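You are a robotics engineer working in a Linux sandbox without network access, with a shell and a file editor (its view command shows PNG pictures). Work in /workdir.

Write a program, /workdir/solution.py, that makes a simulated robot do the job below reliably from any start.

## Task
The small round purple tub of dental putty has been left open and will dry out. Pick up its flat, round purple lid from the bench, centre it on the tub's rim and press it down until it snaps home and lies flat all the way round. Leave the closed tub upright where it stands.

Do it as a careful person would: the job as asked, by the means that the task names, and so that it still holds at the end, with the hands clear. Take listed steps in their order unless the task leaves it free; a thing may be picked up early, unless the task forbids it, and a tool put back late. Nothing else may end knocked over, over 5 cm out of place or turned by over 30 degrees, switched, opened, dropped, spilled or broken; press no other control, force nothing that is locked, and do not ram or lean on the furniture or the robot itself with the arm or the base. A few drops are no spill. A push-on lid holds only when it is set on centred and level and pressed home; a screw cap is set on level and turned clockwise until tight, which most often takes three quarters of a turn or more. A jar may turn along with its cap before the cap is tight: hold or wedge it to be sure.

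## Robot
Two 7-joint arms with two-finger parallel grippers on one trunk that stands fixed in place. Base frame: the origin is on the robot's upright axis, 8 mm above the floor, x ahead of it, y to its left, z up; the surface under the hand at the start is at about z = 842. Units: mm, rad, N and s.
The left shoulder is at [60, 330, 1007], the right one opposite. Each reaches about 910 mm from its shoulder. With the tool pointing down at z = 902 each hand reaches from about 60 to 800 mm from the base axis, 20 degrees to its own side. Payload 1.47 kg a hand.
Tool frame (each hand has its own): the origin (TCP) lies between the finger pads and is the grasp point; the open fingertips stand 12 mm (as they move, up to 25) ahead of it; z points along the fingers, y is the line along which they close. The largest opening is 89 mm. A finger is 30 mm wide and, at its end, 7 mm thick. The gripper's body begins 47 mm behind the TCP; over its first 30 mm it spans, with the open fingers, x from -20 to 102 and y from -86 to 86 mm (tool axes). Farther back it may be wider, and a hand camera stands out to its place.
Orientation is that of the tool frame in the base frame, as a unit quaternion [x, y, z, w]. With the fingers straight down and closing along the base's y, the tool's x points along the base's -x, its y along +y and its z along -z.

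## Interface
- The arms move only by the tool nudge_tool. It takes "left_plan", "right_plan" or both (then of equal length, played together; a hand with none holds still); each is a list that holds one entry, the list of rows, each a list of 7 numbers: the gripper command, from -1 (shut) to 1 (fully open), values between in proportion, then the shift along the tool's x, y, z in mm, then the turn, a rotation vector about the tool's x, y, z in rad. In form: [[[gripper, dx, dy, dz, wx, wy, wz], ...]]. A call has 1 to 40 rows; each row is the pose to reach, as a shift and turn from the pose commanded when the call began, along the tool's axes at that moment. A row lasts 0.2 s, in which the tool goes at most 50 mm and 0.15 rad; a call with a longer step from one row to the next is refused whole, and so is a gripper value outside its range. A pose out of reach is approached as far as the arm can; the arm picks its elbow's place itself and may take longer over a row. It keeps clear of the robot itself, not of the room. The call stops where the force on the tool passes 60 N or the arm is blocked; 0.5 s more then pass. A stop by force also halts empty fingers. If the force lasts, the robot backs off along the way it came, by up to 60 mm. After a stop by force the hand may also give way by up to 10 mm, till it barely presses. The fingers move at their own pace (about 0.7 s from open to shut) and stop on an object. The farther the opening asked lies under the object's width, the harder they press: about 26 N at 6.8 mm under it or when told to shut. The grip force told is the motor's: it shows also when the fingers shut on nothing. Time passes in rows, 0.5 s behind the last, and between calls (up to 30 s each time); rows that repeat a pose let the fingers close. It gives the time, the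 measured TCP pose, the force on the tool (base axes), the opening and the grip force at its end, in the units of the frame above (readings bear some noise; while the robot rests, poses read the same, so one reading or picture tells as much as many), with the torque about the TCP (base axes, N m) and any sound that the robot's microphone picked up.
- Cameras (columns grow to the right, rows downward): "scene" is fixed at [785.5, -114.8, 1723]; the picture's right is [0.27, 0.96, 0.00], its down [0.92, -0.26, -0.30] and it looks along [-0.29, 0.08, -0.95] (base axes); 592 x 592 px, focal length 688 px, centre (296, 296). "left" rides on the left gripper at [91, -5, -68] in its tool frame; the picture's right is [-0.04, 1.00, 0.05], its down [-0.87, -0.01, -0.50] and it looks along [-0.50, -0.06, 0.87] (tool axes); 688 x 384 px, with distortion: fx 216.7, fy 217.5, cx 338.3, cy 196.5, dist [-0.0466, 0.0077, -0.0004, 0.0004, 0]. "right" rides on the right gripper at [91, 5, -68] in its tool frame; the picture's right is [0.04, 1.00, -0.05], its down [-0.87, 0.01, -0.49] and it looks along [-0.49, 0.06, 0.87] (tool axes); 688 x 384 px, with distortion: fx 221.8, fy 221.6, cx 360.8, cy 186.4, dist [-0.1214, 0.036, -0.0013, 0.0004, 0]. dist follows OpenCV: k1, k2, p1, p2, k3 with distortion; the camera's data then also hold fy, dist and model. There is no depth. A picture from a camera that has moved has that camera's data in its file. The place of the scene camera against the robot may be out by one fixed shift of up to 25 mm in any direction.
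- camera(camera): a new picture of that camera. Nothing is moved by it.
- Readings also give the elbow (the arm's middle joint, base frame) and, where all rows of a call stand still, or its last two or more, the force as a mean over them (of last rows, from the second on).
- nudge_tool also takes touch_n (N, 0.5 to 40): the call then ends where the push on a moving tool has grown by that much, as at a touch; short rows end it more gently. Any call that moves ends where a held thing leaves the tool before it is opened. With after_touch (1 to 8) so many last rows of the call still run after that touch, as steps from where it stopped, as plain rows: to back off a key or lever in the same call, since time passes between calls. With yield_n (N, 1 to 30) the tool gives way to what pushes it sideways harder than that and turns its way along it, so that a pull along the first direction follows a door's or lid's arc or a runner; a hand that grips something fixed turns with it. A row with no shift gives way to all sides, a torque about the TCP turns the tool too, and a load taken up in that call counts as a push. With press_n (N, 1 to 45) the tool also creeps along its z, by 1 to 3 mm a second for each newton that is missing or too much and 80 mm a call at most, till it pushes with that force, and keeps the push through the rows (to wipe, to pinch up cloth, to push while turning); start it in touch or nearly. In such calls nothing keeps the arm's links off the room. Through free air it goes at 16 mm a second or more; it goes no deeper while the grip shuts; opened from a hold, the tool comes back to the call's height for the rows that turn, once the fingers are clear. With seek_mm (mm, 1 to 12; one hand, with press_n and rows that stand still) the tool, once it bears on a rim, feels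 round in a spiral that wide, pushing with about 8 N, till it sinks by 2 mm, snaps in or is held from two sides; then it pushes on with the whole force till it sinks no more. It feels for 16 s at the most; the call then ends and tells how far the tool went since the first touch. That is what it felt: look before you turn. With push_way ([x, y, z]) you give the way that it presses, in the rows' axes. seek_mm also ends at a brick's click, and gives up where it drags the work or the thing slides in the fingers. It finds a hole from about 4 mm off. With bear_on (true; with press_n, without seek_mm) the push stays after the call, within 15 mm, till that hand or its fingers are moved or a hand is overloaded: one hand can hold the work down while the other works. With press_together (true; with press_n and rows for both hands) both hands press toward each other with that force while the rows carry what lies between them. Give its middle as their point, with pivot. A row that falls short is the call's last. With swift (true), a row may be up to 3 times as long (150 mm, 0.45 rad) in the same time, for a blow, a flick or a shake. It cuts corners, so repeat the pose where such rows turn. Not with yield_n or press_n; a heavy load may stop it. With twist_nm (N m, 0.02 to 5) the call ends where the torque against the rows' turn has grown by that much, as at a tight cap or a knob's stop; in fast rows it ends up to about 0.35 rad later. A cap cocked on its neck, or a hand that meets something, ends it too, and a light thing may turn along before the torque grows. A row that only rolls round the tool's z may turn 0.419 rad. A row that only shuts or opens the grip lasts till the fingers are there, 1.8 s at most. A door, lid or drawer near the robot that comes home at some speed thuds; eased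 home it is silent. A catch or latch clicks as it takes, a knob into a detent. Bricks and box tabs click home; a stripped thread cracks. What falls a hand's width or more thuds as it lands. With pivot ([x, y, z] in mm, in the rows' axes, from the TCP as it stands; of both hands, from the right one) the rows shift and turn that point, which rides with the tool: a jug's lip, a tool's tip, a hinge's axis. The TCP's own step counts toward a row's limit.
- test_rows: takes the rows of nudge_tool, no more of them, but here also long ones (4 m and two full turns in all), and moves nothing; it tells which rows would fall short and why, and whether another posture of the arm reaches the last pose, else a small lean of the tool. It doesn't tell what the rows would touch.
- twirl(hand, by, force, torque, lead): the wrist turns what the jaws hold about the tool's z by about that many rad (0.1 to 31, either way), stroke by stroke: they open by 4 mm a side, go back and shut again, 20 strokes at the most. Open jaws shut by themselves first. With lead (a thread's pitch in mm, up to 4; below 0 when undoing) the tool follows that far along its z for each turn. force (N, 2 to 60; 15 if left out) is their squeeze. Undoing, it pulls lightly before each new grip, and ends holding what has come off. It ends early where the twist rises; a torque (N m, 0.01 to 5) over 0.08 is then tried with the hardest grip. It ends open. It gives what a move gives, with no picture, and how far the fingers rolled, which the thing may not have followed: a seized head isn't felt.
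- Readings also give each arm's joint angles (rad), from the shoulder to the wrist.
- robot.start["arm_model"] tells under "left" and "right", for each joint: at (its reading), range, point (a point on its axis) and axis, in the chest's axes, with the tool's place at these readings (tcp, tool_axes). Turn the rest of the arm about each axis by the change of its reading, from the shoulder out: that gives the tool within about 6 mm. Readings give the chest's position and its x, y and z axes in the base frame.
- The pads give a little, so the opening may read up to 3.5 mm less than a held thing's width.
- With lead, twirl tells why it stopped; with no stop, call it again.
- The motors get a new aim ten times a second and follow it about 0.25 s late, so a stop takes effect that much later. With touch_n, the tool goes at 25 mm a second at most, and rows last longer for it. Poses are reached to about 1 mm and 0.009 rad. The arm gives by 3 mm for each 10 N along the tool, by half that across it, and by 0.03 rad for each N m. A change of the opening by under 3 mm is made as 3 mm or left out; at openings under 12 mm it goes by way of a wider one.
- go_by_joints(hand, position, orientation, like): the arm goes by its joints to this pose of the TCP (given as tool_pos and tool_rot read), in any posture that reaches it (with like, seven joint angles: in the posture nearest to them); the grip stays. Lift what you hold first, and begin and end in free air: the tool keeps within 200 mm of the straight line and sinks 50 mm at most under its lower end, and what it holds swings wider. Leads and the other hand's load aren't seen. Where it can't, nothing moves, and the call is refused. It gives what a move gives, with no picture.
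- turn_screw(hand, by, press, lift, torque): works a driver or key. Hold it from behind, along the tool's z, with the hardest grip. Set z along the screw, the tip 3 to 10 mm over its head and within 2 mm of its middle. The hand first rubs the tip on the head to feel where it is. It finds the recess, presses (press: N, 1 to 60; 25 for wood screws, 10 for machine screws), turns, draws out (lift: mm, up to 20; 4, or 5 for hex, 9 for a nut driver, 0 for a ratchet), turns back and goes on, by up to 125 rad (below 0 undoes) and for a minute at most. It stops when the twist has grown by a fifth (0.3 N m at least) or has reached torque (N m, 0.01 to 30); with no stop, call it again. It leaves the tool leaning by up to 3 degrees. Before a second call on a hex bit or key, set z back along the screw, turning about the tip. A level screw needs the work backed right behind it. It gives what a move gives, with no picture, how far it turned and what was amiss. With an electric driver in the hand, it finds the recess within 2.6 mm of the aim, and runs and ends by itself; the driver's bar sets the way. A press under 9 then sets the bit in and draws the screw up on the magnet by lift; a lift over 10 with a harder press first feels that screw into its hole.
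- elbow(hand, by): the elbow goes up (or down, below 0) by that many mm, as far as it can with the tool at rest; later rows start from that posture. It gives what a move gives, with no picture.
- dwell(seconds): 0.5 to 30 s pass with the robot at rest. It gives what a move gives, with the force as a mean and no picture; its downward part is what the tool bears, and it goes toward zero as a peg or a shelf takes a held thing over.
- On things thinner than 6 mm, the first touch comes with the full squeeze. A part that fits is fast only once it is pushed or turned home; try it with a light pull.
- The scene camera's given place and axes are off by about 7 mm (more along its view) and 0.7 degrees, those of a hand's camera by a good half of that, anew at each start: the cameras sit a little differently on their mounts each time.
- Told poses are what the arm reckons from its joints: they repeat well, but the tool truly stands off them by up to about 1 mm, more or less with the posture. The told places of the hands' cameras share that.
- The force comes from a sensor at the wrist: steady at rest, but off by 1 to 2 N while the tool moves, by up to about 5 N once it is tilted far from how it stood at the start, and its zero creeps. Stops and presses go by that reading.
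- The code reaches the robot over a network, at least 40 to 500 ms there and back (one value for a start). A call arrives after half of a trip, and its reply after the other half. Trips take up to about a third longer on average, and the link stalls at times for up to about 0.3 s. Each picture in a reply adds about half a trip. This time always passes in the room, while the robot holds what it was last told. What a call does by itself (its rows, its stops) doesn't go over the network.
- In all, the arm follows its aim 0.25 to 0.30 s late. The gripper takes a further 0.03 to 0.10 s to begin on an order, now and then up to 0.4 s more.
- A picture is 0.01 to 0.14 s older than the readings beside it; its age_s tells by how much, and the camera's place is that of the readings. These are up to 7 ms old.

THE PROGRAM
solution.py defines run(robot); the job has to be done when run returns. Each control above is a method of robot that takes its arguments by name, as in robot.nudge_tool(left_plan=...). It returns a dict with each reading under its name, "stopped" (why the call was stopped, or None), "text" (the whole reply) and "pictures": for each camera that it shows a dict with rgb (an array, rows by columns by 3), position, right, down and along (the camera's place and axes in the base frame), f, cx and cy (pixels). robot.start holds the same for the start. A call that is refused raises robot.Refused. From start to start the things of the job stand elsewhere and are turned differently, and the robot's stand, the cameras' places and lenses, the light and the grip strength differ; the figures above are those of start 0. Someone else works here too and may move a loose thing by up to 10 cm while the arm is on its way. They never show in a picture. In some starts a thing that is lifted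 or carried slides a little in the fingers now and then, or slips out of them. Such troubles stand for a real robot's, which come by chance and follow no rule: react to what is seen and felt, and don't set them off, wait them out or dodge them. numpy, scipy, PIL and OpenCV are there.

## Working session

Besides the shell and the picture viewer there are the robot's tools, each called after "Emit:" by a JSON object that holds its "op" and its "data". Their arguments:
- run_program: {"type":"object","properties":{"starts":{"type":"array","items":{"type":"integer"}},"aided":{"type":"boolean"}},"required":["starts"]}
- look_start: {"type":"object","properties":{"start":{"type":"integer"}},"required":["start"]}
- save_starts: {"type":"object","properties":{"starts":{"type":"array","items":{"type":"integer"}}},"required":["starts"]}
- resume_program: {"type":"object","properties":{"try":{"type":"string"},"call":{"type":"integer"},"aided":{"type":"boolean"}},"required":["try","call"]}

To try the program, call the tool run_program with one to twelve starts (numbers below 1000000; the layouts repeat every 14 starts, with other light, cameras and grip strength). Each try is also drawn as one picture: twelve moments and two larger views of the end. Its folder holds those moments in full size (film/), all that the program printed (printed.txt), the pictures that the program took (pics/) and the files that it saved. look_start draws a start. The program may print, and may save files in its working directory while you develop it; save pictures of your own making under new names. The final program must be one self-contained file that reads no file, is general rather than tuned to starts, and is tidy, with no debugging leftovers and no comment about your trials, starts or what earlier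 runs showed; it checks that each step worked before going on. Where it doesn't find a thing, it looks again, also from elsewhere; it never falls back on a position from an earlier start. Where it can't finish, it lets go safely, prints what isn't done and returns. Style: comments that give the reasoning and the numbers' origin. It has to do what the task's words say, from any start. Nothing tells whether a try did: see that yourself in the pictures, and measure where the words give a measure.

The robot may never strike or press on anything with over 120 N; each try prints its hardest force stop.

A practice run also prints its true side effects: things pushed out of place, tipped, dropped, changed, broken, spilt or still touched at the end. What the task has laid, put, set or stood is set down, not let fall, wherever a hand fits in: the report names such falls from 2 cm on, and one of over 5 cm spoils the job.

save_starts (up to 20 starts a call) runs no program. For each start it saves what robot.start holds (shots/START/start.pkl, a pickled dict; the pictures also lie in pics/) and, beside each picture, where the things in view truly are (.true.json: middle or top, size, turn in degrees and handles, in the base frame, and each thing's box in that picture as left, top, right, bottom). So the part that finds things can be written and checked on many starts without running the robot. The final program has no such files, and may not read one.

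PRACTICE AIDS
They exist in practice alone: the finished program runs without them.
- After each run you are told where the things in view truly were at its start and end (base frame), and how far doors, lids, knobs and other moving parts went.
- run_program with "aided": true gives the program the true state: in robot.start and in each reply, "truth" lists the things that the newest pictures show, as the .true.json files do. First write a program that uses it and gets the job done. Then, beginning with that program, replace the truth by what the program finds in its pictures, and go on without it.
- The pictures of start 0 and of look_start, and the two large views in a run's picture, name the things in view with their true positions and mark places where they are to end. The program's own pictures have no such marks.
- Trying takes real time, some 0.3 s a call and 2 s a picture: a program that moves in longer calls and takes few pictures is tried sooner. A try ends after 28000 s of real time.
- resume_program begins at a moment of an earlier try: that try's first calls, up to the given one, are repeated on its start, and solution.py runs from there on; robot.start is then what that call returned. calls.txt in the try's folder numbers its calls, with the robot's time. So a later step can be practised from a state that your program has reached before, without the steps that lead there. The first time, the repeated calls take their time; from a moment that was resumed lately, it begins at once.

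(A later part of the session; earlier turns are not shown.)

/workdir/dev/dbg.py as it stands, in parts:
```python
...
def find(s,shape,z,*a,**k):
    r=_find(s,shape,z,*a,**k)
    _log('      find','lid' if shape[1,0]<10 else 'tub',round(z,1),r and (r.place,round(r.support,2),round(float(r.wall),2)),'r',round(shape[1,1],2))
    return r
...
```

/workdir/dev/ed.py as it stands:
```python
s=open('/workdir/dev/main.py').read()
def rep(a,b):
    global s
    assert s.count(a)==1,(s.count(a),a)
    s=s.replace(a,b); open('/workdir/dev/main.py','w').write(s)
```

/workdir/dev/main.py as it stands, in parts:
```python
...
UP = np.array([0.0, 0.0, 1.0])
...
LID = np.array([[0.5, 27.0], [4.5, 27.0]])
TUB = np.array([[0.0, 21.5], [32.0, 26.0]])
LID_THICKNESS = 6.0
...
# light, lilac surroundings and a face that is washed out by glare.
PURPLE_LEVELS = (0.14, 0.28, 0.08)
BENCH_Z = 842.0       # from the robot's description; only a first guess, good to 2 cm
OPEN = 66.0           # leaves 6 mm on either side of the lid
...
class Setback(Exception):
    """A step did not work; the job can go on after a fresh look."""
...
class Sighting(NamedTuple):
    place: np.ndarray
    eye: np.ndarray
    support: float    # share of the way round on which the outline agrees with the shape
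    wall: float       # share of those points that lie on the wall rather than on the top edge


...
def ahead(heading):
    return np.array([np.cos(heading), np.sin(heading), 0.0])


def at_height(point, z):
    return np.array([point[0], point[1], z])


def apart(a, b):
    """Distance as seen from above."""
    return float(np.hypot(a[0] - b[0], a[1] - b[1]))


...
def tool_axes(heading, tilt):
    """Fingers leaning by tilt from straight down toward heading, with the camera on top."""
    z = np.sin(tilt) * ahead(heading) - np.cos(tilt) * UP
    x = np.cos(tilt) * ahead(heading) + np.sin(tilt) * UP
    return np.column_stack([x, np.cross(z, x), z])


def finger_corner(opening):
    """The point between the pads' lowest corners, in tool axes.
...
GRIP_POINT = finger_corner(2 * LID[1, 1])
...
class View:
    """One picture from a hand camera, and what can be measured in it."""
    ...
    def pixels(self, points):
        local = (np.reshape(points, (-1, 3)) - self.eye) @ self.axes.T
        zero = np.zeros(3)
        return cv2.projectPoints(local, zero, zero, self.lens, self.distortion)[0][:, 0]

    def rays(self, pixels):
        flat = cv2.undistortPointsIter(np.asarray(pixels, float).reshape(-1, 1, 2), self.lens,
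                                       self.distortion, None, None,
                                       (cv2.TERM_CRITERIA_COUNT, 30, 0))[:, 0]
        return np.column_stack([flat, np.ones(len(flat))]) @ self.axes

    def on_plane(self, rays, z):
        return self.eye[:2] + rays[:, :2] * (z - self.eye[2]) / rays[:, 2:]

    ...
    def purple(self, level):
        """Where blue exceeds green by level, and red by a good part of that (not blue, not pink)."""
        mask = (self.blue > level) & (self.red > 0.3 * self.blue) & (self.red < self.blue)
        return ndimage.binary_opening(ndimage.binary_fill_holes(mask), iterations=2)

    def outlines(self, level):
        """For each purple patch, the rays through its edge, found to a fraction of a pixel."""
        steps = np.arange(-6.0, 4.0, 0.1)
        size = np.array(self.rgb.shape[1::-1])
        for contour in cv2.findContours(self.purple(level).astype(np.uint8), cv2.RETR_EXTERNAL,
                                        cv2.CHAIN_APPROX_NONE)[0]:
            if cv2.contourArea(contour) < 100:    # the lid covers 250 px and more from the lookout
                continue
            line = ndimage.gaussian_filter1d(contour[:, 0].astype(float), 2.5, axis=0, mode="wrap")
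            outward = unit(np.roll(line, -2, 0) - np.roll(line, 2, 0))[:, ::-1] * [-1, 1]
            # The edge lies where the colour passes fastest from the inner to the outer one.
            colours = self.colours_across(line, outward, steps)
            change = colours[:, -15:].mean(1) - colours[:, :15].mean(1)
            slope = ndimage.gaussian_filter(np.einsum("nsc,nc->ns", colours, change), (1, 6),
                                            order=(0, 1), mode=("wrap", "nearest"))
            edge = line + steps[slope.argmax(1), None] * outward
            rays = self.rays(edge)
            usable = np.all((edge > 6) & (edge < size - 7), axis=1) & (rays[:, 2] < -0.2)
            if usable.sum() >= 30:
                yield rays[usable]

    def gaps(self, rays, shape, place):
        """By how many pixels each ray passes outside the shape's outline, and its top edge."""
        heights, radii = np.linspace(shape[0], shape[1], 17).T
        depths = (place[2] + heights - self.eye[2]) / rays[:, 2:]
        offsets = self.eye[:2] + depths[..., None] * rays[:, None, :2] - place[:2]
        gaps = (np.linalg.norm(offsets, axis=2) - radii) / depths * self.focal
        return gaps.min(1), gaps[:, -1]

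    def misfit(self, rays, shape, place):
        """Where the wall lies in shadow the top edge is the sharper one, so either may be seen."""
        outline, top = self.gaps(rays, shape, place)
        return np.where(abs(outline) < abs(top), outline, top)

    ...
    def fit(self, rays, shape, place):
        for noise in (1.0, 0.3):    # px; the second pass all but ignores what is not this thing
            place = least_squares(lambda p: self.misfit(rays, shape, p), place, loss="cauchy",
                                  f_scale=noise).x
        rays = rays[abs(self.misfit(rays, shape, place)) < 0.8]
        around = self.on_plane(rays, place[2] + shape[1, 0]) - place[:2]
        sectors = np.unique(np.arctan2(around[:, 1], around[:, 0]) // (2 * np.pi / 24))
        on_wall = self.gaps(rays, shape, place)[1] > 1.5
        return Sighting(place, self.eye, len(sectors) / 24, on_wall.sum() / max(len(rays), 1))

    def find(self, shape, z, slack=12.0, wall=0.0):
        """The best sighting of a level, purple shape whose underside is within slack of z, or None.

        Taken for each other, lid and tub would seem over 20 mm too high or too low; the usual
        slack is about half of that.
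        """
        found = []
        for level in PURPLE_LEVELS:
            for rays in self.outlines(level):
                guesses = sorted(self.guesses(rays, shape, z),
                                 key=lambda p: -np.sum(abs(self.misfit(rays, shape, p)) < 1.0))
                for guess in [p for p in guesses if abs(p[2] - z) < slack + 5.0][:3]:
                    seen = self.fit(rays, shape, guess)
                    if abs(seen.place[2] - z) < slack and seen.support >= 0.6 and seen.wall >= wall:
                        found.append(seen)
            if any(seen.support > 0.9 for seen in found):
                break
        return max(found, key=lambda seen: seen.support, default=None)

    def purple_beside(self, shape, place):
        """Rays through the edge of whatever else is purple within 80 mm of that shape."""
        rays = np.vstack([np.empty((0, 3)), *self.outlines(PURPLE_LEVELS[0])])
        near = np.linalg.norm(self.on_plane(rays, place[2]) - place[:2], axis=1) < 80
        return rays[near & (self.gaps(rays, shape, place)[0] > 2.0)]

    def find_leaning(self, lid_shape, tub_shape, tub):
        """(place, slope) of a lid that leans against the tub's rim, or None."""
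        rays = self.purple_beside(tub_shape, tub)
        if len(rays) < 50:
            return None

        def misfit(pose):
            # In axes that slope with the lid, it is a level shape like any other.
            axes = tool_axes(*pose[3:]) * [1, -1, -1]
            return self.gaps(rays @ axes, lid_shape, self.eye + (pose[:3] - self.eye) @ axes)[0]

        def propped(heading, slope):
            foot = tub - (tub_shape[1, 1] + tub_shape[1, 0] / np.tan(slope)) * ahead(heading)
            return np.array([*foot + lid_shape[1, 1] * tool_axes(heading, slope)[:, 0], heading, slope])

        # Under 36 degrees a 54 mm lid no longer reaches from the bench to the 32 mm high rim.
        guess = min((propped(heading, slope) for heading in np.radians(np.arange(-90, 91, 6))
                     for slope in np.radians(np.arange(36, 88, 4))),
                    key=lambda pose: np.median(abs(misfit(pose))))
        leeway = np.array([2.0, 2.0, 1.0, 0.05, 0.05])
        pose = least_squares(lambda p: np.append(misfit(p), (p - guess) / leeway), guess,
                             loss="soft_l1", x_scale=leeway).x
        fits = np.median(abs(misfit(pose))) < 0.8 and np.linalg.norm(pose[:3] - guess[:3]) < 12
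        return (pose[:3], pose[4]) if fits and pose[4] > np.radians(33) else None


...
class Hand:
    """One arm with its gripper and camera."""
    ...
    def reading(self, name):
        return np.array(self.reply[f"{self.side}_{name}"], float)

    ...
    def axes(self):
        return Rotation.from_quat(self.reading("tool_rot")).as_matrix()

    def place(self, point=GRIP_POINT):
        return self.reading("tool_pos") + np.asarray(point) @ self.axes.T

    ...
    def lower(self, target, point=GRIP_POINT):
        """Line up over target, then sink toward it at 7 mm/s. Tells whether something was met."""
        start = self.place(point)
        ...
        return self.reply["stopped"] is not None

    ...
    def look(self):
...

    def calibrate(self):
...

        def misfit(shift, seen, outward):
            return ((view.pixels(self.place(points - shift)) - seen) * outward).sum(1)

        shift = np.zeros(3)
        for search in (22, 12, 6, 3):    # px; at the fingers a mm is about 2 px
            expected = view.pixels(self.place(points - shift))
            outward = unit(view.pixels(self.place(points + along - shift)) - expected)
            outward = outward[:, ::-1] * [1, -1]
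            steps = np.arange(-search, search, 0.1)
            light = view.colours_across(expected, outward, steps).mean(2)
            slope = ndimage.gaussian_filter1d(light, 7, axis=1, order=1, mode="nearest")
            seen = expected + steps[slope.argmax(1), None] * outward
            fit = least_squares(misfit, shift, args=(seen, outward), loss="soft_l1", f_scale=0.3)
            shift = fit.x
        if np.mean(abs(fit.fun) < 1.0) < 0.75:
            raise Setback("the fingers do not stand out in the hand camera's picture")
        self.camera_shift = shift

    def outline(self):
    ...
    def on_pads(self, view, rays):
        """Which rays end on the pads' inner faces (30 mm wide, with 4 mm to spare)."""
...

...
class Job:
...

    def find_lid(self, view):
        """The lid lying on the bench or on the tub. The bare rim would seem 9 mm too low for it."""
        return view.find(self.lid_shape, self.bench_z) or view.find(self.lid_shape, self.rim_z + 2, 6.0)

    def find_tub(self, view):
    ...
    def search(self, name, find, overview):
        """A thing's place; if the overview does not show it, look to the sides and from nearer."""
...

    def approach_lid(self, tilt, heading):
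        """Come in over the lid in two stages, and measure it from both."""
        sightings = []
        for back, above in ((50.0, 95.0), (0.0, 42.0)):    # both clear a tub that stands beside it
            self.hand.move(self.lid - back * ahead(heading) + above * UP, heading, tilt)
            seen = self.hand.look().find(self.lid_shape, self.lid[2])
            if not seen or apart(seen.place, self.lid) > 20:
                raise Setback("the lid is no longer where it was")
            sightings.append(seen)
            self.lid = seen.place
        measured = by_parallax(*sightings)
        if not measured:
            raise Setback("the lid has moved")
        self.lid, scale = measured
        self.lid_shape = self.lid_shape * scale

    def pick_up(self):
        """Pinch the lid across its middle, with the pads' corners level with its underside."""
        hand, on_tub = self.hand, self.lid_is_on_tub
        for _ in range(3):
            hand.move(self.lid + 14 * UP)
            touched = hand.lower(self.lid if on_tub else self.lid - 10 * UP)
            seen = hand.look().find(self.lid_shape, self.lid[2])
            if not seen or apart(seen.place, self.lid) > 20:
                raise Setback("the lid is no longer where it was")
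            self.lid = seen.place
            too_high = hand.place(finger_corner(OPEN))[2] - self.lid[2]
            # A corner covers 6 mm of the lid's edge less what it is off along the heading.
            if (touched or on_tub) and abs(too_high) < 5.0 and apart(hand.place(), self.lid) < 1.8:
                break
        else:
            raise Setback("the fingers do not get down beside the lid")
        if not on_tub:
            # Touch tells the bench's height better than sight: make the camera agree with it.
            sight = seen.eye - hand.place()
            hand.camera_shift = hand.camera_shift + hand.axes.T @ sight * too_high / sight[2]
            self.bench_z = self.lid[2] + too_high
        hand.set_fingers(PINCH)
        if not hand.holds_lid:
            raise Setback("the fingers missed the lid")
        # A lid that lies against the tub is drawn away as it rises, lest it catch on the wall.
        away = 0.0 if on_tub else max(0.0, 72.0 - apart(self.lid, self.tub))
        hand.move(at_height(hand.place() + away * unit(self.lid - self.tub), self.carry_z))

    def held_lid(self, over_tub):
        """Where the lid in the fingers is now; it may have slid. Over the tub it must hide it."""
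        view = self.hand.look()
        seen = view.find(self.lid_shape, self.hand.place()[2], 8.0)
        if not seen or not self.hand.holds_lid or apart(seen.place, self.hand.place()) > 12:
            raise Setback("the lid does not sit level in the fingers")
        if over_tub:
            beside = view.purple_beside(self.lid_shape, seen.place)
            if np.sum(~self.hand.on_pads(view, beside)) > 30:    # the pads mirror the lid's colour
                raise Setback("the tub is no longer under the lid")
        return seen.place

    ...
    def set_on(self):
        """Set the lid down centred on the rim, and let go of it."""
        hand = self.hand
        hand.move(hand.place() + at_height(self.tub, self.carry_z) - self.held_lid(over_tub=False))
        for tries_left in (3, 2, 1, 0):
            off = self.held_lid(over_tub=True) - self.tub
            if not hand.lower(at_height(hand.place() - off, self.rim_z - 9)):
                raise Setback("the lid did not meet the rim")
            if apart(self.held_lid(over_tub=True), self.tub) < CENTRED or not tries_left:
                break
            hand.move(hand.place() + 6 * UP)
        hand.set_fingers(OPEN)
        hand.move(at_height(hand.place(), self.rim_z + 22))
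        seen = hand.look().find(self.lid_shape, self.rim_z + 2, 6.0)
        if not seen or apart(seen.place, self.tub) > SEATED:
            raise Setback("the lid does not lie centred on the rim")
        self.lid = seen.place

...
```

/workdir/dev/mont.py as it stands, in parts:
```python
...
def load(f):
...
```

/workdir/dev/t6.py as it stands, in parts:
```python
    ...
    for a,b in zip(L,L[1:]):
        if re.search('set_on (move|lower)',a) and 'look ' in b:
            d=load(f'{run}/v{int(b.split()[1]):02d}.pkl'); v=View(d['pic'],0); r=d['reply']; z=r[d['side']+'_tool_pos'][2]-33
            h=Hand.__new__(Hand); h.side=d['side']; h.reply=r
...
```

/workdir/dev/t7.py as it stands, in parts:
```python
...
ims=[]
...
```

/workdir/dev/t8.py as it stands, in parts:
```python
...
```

View /workdir/dev/m0.png

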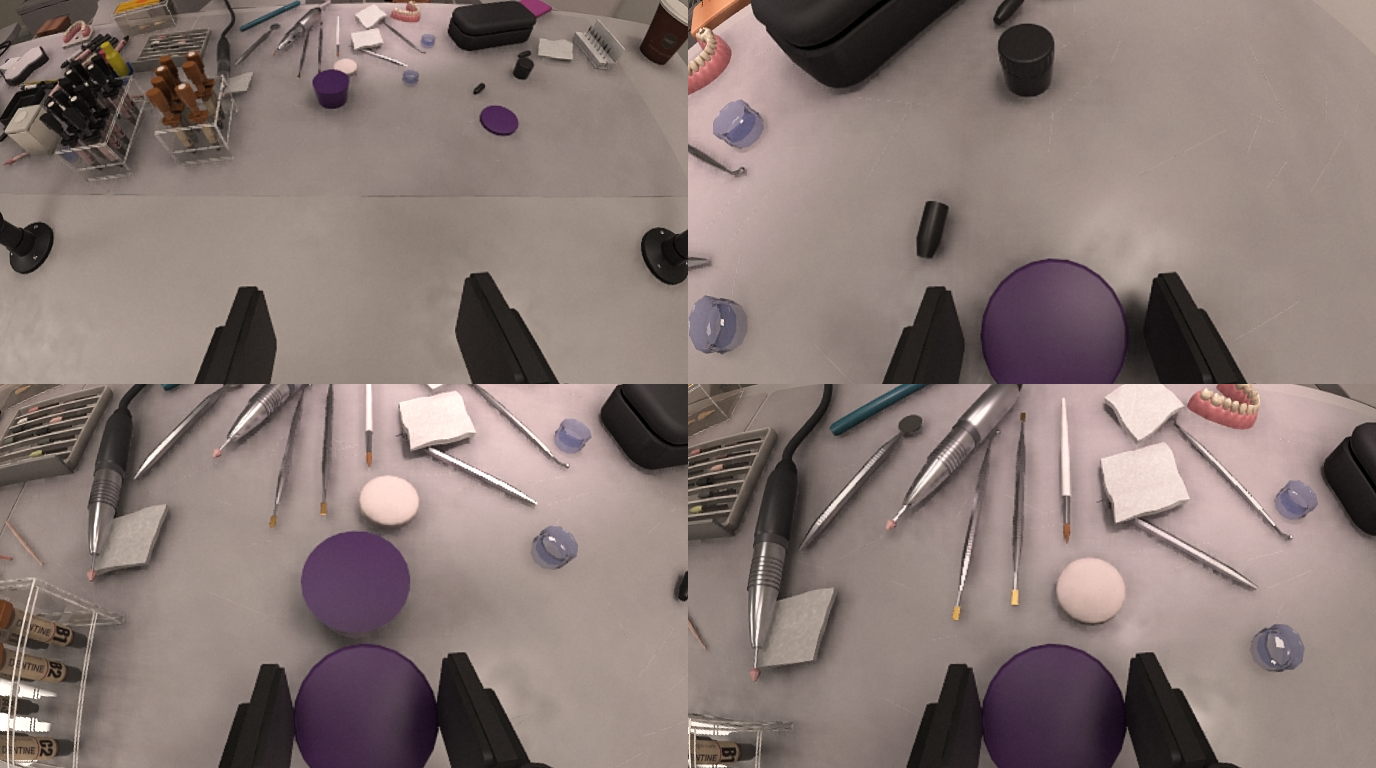

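```bash
cd /workdir && python - <<'E'
import sys,pickle,glob,json,re; sys.path.insert(0,'dev')
from main import *; from mont import *
R=[]
for s in sorted(int(p.split('/')[1]) for p in glob.glob('shots/*')):
    d=pickle.load(open(f'shots/{s}/start.pkl','rb'))
    for side in ('left','right'):
        p=d['pictures'][side]; v=View(p,0); h=Hand.__new__(Hand); h.side=side; h.reply=d
        A=tool_axes(0,np.radians(45)); a=np.linspace(0,2*np.pi,72,endpoint=False)
        ring=GRIP_POINT+np.column_stack([27*np.cos(a),27*np.sin(a),4.5+0*a])@A
        px=v.pixels(h.place(ring)); H,W=v.rgb.shape[:2]
        R.append((round(float(np.mean(px[:,1]<H-7)),2),s,side,round(p['f']),(W,H),int(v.pixels(h.place())[0,1]),((v.eye-h.reading('tool_pos'))@h.axes).round().tolist()))
R.sort(); [print(r) for r in R[:14]]; print(len(R),{r[4] for r in R})
print('too_high')
o=[]
for run in sorted(glob.glob('runs/01[1-9]*')+glob.glob('runs/0[2-9]*')):
    try: L=[l for l in open(run+'/log.txt').read().split('\n') if 'look ' not in l]
    except: continue
    for a,b in zip(L,L[1:]):
        if 'pick_up lower' in a and 'array' in b:
            z=float(re.search(r'\[([^\]]*)\]',a)[1].split()[2]); t=float(re.findall(r'\[([^\]]*)\]',a)[1].split()[1]); zl=float(re.search(r'array\(\[([^\]]*)\]',b)[1].split(',')[2])
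            o.append((run[9:],round(z+(GRIP_POINT[2]-finger_corner(OPEN)[2])*np.cos(np.radians(t))-zl,1).item())); break
print(o)
E
```

```text
(0.81, 70532, 'left', 311, (688, 384), 317, [86.0, -1.0, -64.0])
(0.86, 70539, 'right', 300, (688, 384), 312, [91.0, 3.0, -67.0])
(1.0, 0, 'left', 217, (688, 384), 274, [91.0, -6.0, -67.0])
(1.0, 0, 'right', 222, (688, 384), 267, [90.0, 5.0, -67.0])
(1.0, 1, 'left', 214, (688, 384), 278, [96.0, 4.0, -67.0])
(1.0, 1, 'right', 239, (688, 384), 280, [89.0, 6.0, -62.0])
(1.0, 2, 'left', 217, (688, 384), 253, [85.0, -3.0, -62.0])
(1.0, 2, 'right', 246, (688, 384), 283, [92.0, 3.0, -65.0])
(1.0, 3, 'left', 208, (688, 384), 259, [94.0, 2.0, -64.0])
(1.0, 3, 'right', 236, (688, 384), 264, [87.0, 3.0, -61.0])
(1.0, 4, 'left', 193, (688, 384), 273, [87.0, -0.0, -61.0])
(1.0, 4, 'right', 214, (688, 384), 269, [88.0, 3.0, -67.0])
(1.0, 5, 'left', 213, (688, 384), 256, [84.0, 3.0, -62.0])
(1.0, 5, 'right', 222, (688, 384), 279, [84.0, -4.0, -62.0])
148 {(688, 384)}
too_high
[('start100', 1.3), ('start101', 1.2), ('start103', 1.3), ('start106', 0.8), ('start107', 1.1), ('start110', 1.2), ('start111', 1.2), ('start98', 1.4), ('start99', 0.9), ('start18', 1.4), ('start20', 2.3), ('start4', 2.4), ('start6', 4.4), ('start12', 2.0), ('start20', 1.7), ('start29', 2.0), ('start13', 0.9), ('start2', 2.1), ('start23', 2.1), ('start9', 1.3), ('start13', 1.2), ('start2', 1.7), ('start23', 0.8), ('start114', 2.0), ('start115', 1.4), ('start116', 0.8), ('start117', 0.5), ('start118', 1.5), ('start119', 1.3), ('start120', 1.4), ('start121', 1.0), ('start122', 1.4), ('start123', 1.1), ('start124', 1.6), ('start125', 1.5), ('start12', 0.6), ('start20', 1.6), ('start19', 1.2), ('start504', 0.5), ('start509', 1.8), ('start70524', 1.5), ('start70529', 2.5), ('start70531',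 2.0), ('start70532', 3.6)]
```

```bash
cd /workdir && cat > dev/t9.py <<'E'
import sys,glob,re; sys.path.insert(0,'dev')
from main import *; from mont import *
n=0; B=[]
for run in sorted(glob.glob('runs/01[1-9]*')+glob.glob('runs/0[2-9]*')):
    try: L=open(run+'/log.txt').read().split('\n')
    except: continue
    for a,b in zip(L,L[1:]):
        if re.search('set_on (move|lower)',a) and 'look ' in b:
            d=load(f'{run}/v{int(b.split()[1]):02d}.pkl'); v=View(d['pic'],0); r=d['reply']; z=r[d['side']+'_tool_pos'][2]-33
            if r[d['side']+'_opening']>60: continue
            l=v.find(LID,z,22); n+=1; ks=[]
            if not l: print(run,b,'none'); continue
            for lev in (.28,.35,.45):
                rays=np.vstack([np.empty((0,3)),*v.outlines(lev)]); ks.append(int(((np.linalg.norm(v.on_plane(rays,l.place[2])-l.place[:2],axis=1)<80)&(v.gaps(rays,LID,l.place)[0]>2)).sum()))
            if max(ks)>3: print(run,b.strip(),ks)
        if 'sight_tub move' in a and 'look ' in b:
            d=load(f'{run}/v{int(b.split()[1]):02d}.pkl'); v=View(d['pic'],0); t=v.find(TUB,850,20)
            if t:
                c=v.pixels(t.place+32*UP)[0].astype(int); B.append(np.median(v.blue[c[1]-8:c[1]+8,c[0]-8:c[0]+8]))
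print(n,np.percentile(B,[0,10,50,100]))
E
python dev/t9.py
```

```text
runs/017_start13 look 14 [44, 34, 19]
runs/017_start2 look 13 [73, 71, 0]
runs/017_start23 look 12 [28, 7, 0]
112 [0.22593737 0.29987836 0.37443137 0.66632569]
```

```bash
cd /workdir && sed -i 's/(.28,.35,.45)/(.20,.24,.28)/' dev/t9.py && python dev/t9.py
```

```text
runs/011_start103 look 8 [8, 2, 0]
runs/011_start103 look 9 [20, 0, 0]
runs/013_start110 look 10 [10, 1, 0]
runs/013_start110 look 11 [9, 5, 2]
runs/013_start111 look 16 [49, 4, 0]
runs/013_start111 look 17 [40, 2, 0]
runs/014_start6 look 27 [4, 2, 1]
runs/014_start6 look 28 [5, 3, 0]
runs/015_start20 look 16 [6, 1, 0]
runs/016_start13 look 14 [11, 0, 0]
runs/016_start13 look 22 [20, 0, 0]
runs/016_start13 look 38 [28, 1, 0]
runs/016_start13 look 46 [9, 1, 0]
runs/016_start13 look 54 [48, 6, 0]
runs/016_start13 look 62 [40, 2, 1]
runs/016_start13 look 70 [71, 3, 0]
runs/016_start13 look 78 [8, 0, 0]
runs/016_start13 look 86 [18, 1, 0]
runs/016_start13 look 94 [8, 0, 0]
runs/016_start2 look 21 [4, 3, 1]
runs/016_start2 look 73 [7, 3, 1]
runs/016_start2 look 81 [20, 1, 1]
runs/016_start23 look 12 [4, 0, 0]
runs/016_start23 look 20 [6, 0, 0]
runs/017_start13 look 14 [129, 60, 44]
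runs/017_start13 look 22 [49, 1, 0]
runs/017_start13 look 23 [44, 0, 0]
runs/017_start2 look 13 [112, 75, 73]
runs/017_start2 look 22 [4, 1, 0]
runs/017_start23 look 12 [84, 78, 28]
runs/018_start115 look 9 [10, 5, 2]
runs/018_start115 look 10 [9, 4, 0]
runs/018_start119 look 9 [14, 2, 0]
runs/018_start119 look 10 [20, 2, 1]
runs/018_start120 look 9 [21, 3, 2]
runs/018_start120 look 10 [6, 1, 0]
runs/018_start122 look 9 [27, 2, 0]
runs/018_start122 look 10 [13, 1, 0]
runs/018_start123 look 9 [56, 0, 0]
runs/018_start123 look 10 [69, 1, 0]
runs/019_start20 look 29 [4, 0, 0]
runs/019_start20 look 30 [6, 3, 0]
runs/022_start19 look 10 [4, 1, 0]
runs/022_start70529 look 10 [10, 2, 1]
112 [0.22593737 0.29987836 0.37443137 0.66632569]
```

```bash
cd /workdir && PYTHONPATH=dev python - <<'E'
from ed import rep
rep('''    support: float    # share of the way round on which the outline agrees with the shape
''','''    support: float    # share of the way round, as far as it is in the picture, that fits the shape
''')
rep('''    def rays(self, pixels):''','''    def shows(self, pixels):
        """Which pixels lie far enough inside the picture to find an edge there."""
        return np.all((pixels > 6) & (pixels < np.array(self.rgb.shape[1::-1]) - 7), axis=1)

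    def rays(self, pixels):''')
rep('''        size = np.array(self.rgb.shape[1::-1])
''','')
rep('''np.all((edge > 6) & (edge < size - 7), axis=1) & (rays''','''self.shows(edge) & (rays''')
rep('''        around = self.on_plane(rays, place[2] + shape[1, 0]) - place[:2]
        sectors = np.unique(np.arctan2(around[:, 1], around[:, 0]) // (2 * np.pi / 24))
        on_wall = self.gaps(rays, shape, place)[1] > 1.5
        return Sighting(place, self.eye, len(sectors) / 24, on_wall.sum() / max(len(rays), 1))
''','''        (height, radius), sector = shape[1], 2 * np.pi / 24
        around = self.on_plane(rays, place[2] + height) - place[:2]
        fitting = np.isin(np.arange(24), np.arctan2(around[:, 1], around[:, 0]) // sector % 24)
        # A narrow lens cuts off the near side of a lid at the fingers; up to a third is let off.
        shown = self.shows(self.pixels([place + height * UP + radius * ahead((index + 0.5) * sector)
                                        for index in range(24)]))
        support = np.sum(fitting & shown) / max(shown.sum(), 16)
        on_wall = self.gaps(rays, shape, place)[1] > 1.5
        return Sighting(place, self.eye, support, on_wall.sum() / max(len(rays), 1))
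''')
rep('''    def purple_beside(self, shape, place):''','''    def purple_beside(self, shape, place, level):''')
rep('''*self.outlines(PURPLE_LEVELS[0])])''','''*self.outlines(level)])''')
rep('''self.purple_beside(tub_shape, tub)''','''self.purple_beside(tub_shape, tub, PLAIN_PURPLE)''')
rep('''PURPLE_LEVELS = (0.14, 0.28, 0.08)''','''PLAIN_PURPLE, DEEP_PURPLE, PALE_PURPLE = 0.14, 0.28, 0.08''')
rep('''for level in PURPLE_LEVELS:''','''for level in (PLAIN_PURPLE, DEEP_PURPLE, PALE_PURPLE):''')
rep('''view.purple_beside(self.lid_shape, seen.place)
            if np.sum(~self.hand.on_pads(view, beside)) > 30:''','''view.purple_beside(self.lid_shape, seen.place, DEEP_PURPLE)
            if np.sum(~self.hand.on_pads(view, beside)) > 20:''')
rep('''        """Where blue exceeds green by level, and red by a good part of that (not blue, not pink)."""''','''        """Where blue exceeds green by level, and red by a good part of that: not blue, not pink."""''')
rep('''            return np.array([*foot + lid_shape[1, 1] * tool_axes(heading, slope)[:, 0], heading, slope])
''','''            middle = foot + lid_shape[1, 1] * tool_axes(heading, slope)[:, 0]
            return np.array([*middle, heading, slope])
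''')
rep('''        def misfit(shift, seen, outward):
            return ((view.pixels(self.place(points - shift)) - seen) * outward).sum(1)
''','''        def misfit(shift, seen, outward, shown):
            return ((view.pixels(self.place(points - shift)) - seen) * outward).sum(1)[shown]
''')
rep('''            fit = least_squares(misfit, shift, args=(seen, outward), loss="soft_l1", f_scale=0.3)
            shift = fit.x
        if np.mean(abs(fit.fun) < 1.0) < 0.75:
            raise Setback("the fingers do not stand out in the hand camera's picture")
        self.camera_shift = shift
''','''            fit = least_squares(misfit, shift, args=(seen, outward, view.shows(expected)),
                                loss="soft_l1", f_scale=0.3)
            shift = fit.x
        # A poor fit is worse than none, since the told place is itself good to about 4 mm.
        self.camera_shift = shift if np.mean(abs(fit.fun) < 1.0) > 0.65 else np.zeros(3)
''')
rep('''            too_high = hand.place(finger_corner(OPEN))[2] - self.lid[2]
            # A corner covers 6 mm of the lid's edge less what it is off along the heading.
            if (touched or on_tub) and abs(too_high) < 5.0 and apart(hand.place(), self.lid) < 1.8:
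''','''            too_high = hand.place(finger_corner(OPEN))[2] - self.lid[2]
            down = (touched or on_tub) and abs(too_high) < LID_THICKNESS
            # A corner covers 6 mm of the lid's edge less what it is off along the heading.
            if down and apart(hand.place(), self.lid) < 1.8:
''')
rep('''    def find_lid(self, view):
        """The lid lying on the bench or on the tub. The bare rim would seem 9 mm too low for it."""
        return view.find(self.lid_shape, self.bench_z) or view.find(self.lid_shape, self.rim_z + 2, 6.0)
''','''    def find_lid_on_tub(self, view):
        """The lid lying level on the rim. Taken for the lid, the bare rim would seem 9 mm lower."""
        return view.find(self.lid_shape, self.rim_z + 2, 6.0)

    def find_lid(self, view):
        return view.find(self.lid_shape, self.bench_z) or self.find_lid_on_tub(view)
''')
rep('''        seen = hand.look().find(self.lid_shape, self.rim_z + 2, 6.0)
        if not seen or''','''        seen = self.find_lid_on_tub(hand.look())
        if not seen or''')
rep('''hand.look().find(self.lid_shape, self.rim_z + 2, 6.0)''','''self.find_lid_on_tub(hand.look())''')
E
awk 'length>100{print FILENAME": "FNR": "length}' dev/main.py
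sed -i 's/round(r.support,2)/round(float(r.support),2)/' dev/dbg.py
python dev/t8.py; python - <<'E'
import sys,pickle,glob; sys.path.insert(0,'dev')
import numpy as np
D=[pickle.load(open(f,'rb')) for f in glob.glob('shots/*/start.pkl')]
for k in ('left_tool_pos','right_tool_pos','left_tool_rot','right_tool_rot','left_joint angles','right_joint angles','chest position'):
    a=np.array([d[k] for d in D]); print(k,a.min(0),a.max(0))
E
grep find runs/022_start70532/log.txt
```

```text
011_start101/v01.pkl left 266 [-3.9  2.   2.7] 0.9625 max row 335.0 (384, 688, 3)
011_start103/v01.pkl left 228 [-2.3  1.4 -0. ] 0.8375 max row 313.0 (384, 688, 3)
013_start111/v01.pkl left 212 [-3.4  0.3  4.3] 0.95 max row 302.0 (384, 688, 3)
013_start98/v01.pkl left 220 [-9.9 -0.8  6. ] 0.85 max row 292.0 (384, 688, 3)
014_start6/v01.pkl left 255 [ 1.7 -0.9  5.8] 1.0 max row 384.0 (384, 688, 3)
018_start114/v01.pkl left 237 [ 7.4 -0.1 -6.8] 0.875 max row 337.0 (384, 688, 3)
018_start119/v01.pkl left 229 [ 6.8 -3.3 -4.1] 0.8625 max row 298.0 (384, 688, 3)
018_start123/v01.pkl left 228 [-0.1 -1.8 -2.1] 0.925 max row 309.0 (384, 688, 3)
018_start125/v01.pkl left 226 [-1.   3.6 -2.8] 0.875 max row 309.0 (384, 688, 3)
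022_start70532/v01.pkl left 311 [-0.9 -1.7  7.5] 0.8611111111111112 max row 409.0 (384, 688, 3)
left_tool_pos [ 320.8   99.9 1030.2] [ 466.4  674.4 1175.6]
right_tool_pos [ 325.5 -269.5 1056.4] [ 450.6  -75.7 1170.9]
left_tool_rot [-0.003  1.    -0.003 -0.002] [0.002 1.    0.002 0.001]
right_tool_rot [-0.002  1.    -0.002 -0.001] [0.002 1.    0.002 0.002]
left_joint angles [-0.773 -0.745 -1.126  1.241 -0.541  1.309 -2.737] [1.745 0.208 0.033 2.131 0.047 1.831 2.449]
right_joint angles [ 0.723 -0.796 -0.998  1.724 -0.557  1.363 -2.615] [ 1.634 -0.166 -0.049  2.19  -0.01   1.728 -2.293]
chest position [-2.0000e-01 -3.0000e-01  1.0068e+03] [2.0000e-01 2.0000e-01 1.0072e+03]
      find tub 842.0 (array([818.8,  36.7, 840.7]), 1.0, 0.49) r 26.0
      find lid 840.7 (array([ 755.4, -195.6,  841.3]), 1.0, 0.36) r 27.0
      find lid 841.3 (array([ 755.7, -195.7,  841.1]), 1.0, 0.0) r 27.0
      find lid 841.1 (array([ 755.5, -195.5,  840.6]), 0.83, 0.0) r 27.0
      find lid 840.6 (array([ 756.1, -195.2,  838.3]), 0.62, 0.0) r 27.0
      find tub 841.9 (array([817.6,  36.3, 845.5]), 0.92, 0.33) r 26.0
      find tub 841.9 (array([817.6,  36.3, 845.1]), 1.0, 0.02) r 26.0
      find lid 883.7 (array([757.1,  33.8, 886.1]), 0.71, 0.0) r 27.0
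      find lid 880.8 (array([817.9,  36.9, 883.3]), 0.71, 0.0) r 27.0
      find lid 875.5 (array([817.5,  35.6, 878.1]), 0.75, 0.0) r 27.0
      find lid 875.9 (array([817.3,  35.9, 877.9]), 0.83, 0.0) r 27.0
      find lid 875.9 (array([816.9,  35.8, 877. ]), 0.92, 0.0) r 27.0
```

```bash
cd /workdir && cat > dev/t10.py <<'E'
import sys,glob,re; sys.path.insert(0,'dev')
from main import *; from mont import *
np.set_printoptions(precision=1,suppress=True,linewidth=200)
for run in sys.argv[1:]:
    L=open(run+'/log.txt').read().split('\n'); o=[]
    for a,b in zip(L,L[1:]):
        if re.search('pick_up lower|set_on|sight_tub|approach_lid',a) and 'look ' in b:
            d=load(f'{run}/v{int(b.split()[1]):02d}.pkl'); h=Hand.__new__(Hand); h.side=d['side']; h.reply=d['reply']
            if not o: s0=d['shift']
            v=View(d['pic'],h.axes@(s0-d['shift']))
            l=v.find(LID,h.place()[2] if 'approach_lid' not in a else 850,15)
            if not l: continue
            w=a.split()[2][:4]
            o.append(f"{w}:{l.place[2]:.1f}" if w=='appr' else f"{w}:{l.place[2]:.1f}/{l.place[2]-h.place()[2]:.1f}({l.support:.2f})")
    print(run[9:],' '.join(o[:8]))
E
python dev/t10.py runs/022* runs/014_start6 runs/018_start11[4-7]; python dev/t7.py runs/022_start70532/v0[59].pkl
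```

```text
start19 appr:848.0 appr:847.8 pick:847.5/0.4(0.88) sigh:889.8/-1.4(0.96) sigh:889.6/-1.2(0.88) set_:888.9/-1.1(0.96) set_:880.8/-1.1(0.96)
start504 appr:841.5 appr:841.2 pick:841.0/1.1(0.88) sigh:881.7/-1.8(0.96) sigh:881.8/-1.1(0.88) set_:883.1/-1.4(1.00) set_:874.2/-1.7(1.00)
start509 appr:846.0 appr:845.7 pick:845.8/-0.2(0.88) sigh:887.3/-2.0(1.00) sigh:887.7/-2.1(0.92) set_:887.8/-1.7(1.00) set_:879.0/-1.9(1.00)
start70524 appr:852.6 appr:852.5 pick:852.1/0.4(0.83) sigh:892.8/-1.8(1.00) sigh:894.0/-1.5(0.92) set_:893.9/-1.4(1.00) set_:885.8/-1.8(0.96)
start70529 appr:848.5 appr:847.4 pick:847.5/0.2(0.88) sigh:889.0/-2.1(1.00) sigh:888.7/-2.4(0.92) set_:889.9/-1.8(0.96) set_:881.1/-1.7(0.96)
start70531 appr:859.2 appr:858.2 pick:858.4/0.6(0.88) sigh:897.9/-2.0(1.00) sigh:899.8/-2.2(0.92) set_:898.7/-3.9(1.00) set_:891.3/-3.5(1.00)
start70532 appr:841.1 appr:840.6 pick:838.3/-1.9(0.88) sigh:882.1/-1.3(1.00) sigh:882.6/-1.1(0.88) set_:879.8/-1.0(0.94) set_:874.6/-0.9(1.00)
start6 appr:852.2 appr:851.9 pick:849.8/-2.6(0.84) appr:852.5 appr:852.0 pick:852.0/-0.2(0.89) sigh:891.2/-2.5(1.00) sigh:891.8/-2.4(0.95)
start114 appr:851.5 appr:850.5 pick:850.2/-0.0(0.88) sigh:892.0/-1.8(1.00) sigh:891.6/-1.9(0.92) set_:892.0/-1.7(1.00) set_:884.4/-1.4(1.00)
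start115 appr:842.5 appr:841.7 pick:841.5/0.5(0.88) sigh:882.7/-1.0(0.96) sigh:884.1/-1.8(0.92) set_:882.9/-1.9(1.00) set_:875.1/-1.4(1.00)
start116 appr:853.3 appr:852.5 pick:852.6/0.9(0.88) sigh:890.6/-4.0(1.00) appr:852.5 appr:851.9 pick:852.0/0.9(0.92) sigh:893.5/-0.9(1.00)
start117 appr:848.2 appr:848.2 pick:847.9/1.1(0.92) sigh:890.6/-0.6(0.96) sigh:889.6/-0.5(0.92) set_:890.2/-0.5(0.96) set_:881.1/-0.8(1.00)
```

View /workdir/dev/m0.png

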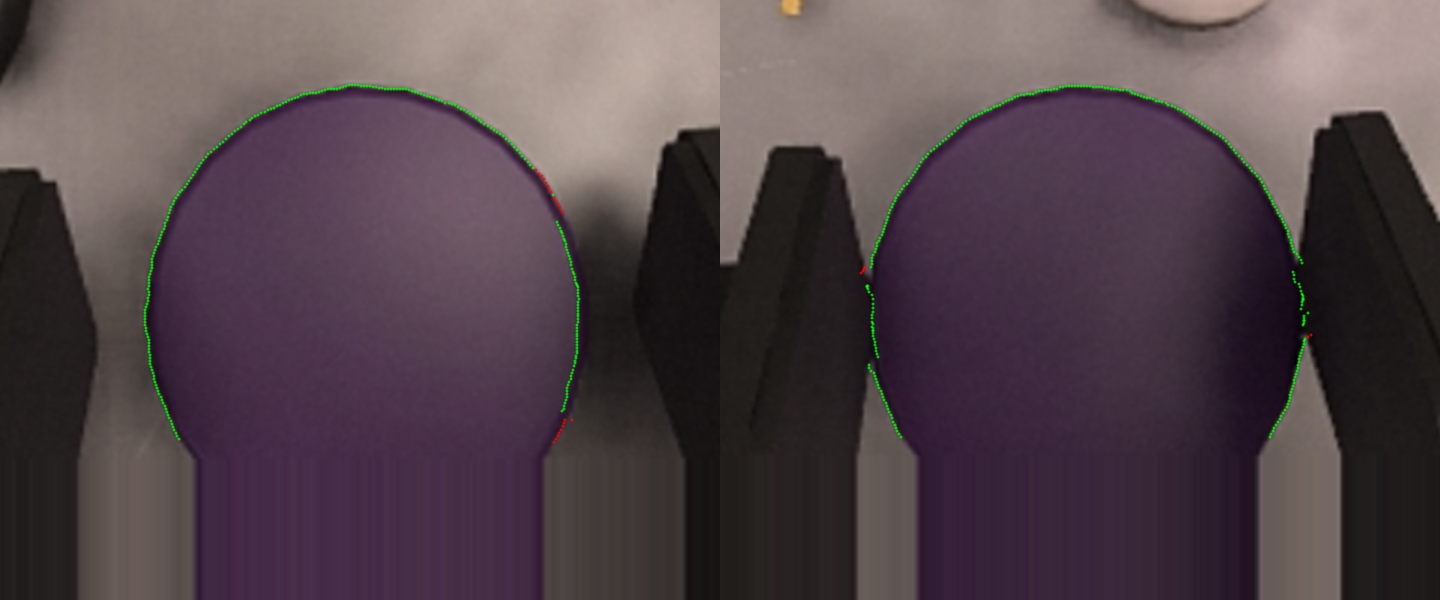

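```bash
cd /workdir && PYTHONPATH=dev python - <<'E'
from ed import rep
rep('''            self.lid = seen.place
            too_high =''','''            self.lid = at_height(seen.place, self.lid[2])    # the fingers' shadows blur its size
            too_high =''')
E
cat dev/main.py dev/dbg.py > solution.py; python - <<'E'
import sys,pickle,glob; sys.path.insert(0,'dev')
import numpy as np
for f in sorted(glob.glob('shots/*/start.pkl')):
    s=int(f.split('/')[1]); d=pickle.load(open(f,'rb')); p=d['left_tool_pos']
    if s%14 in (9,12) or p[0]>440 or p[1]>640 or p[2]<1045: print(s,s%14,p,round(d['pictures']['left']['f']),round(d['pictures']['right']['f']))
E
```

```text
11 11 [450.1, 668.0, 1036.1] 226 213
12 12 [466.2, 648.2, 1140.5] 206 196
23 9 [361.0, 152.5, 1161.6] 233 202
26 12 [376.2, 107.5, 1092.3] 218 231
502 12 [358.4, 157.6, 1155.2] 217 215
506 2 [446.9, 671.7, 1039.6] 202 196
507 3 [444.3, 674.4, 1030.2] 225 188
508 4 [445.3, 673.3, 1040.6] 189 219
513 9 [353.3, 169.0, 1175.6] 279 208
516 12 [374.4, 114.8, 1095.4] 225 210
518 0 [465.4, 158.2, 1061.0] 216 224
70527 9 [363.9, 143.4, 1121.9] 278 224
70530 12 [466.4, 648.2, 1157.0] 219 191
70534 2 [451.9, 215.6, 1144.9] 198 210
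70536 4 [446.1, 672.5, 1040.4] 253 221
9 9 [378.7, 99.9, 1083.4] 226 245
```

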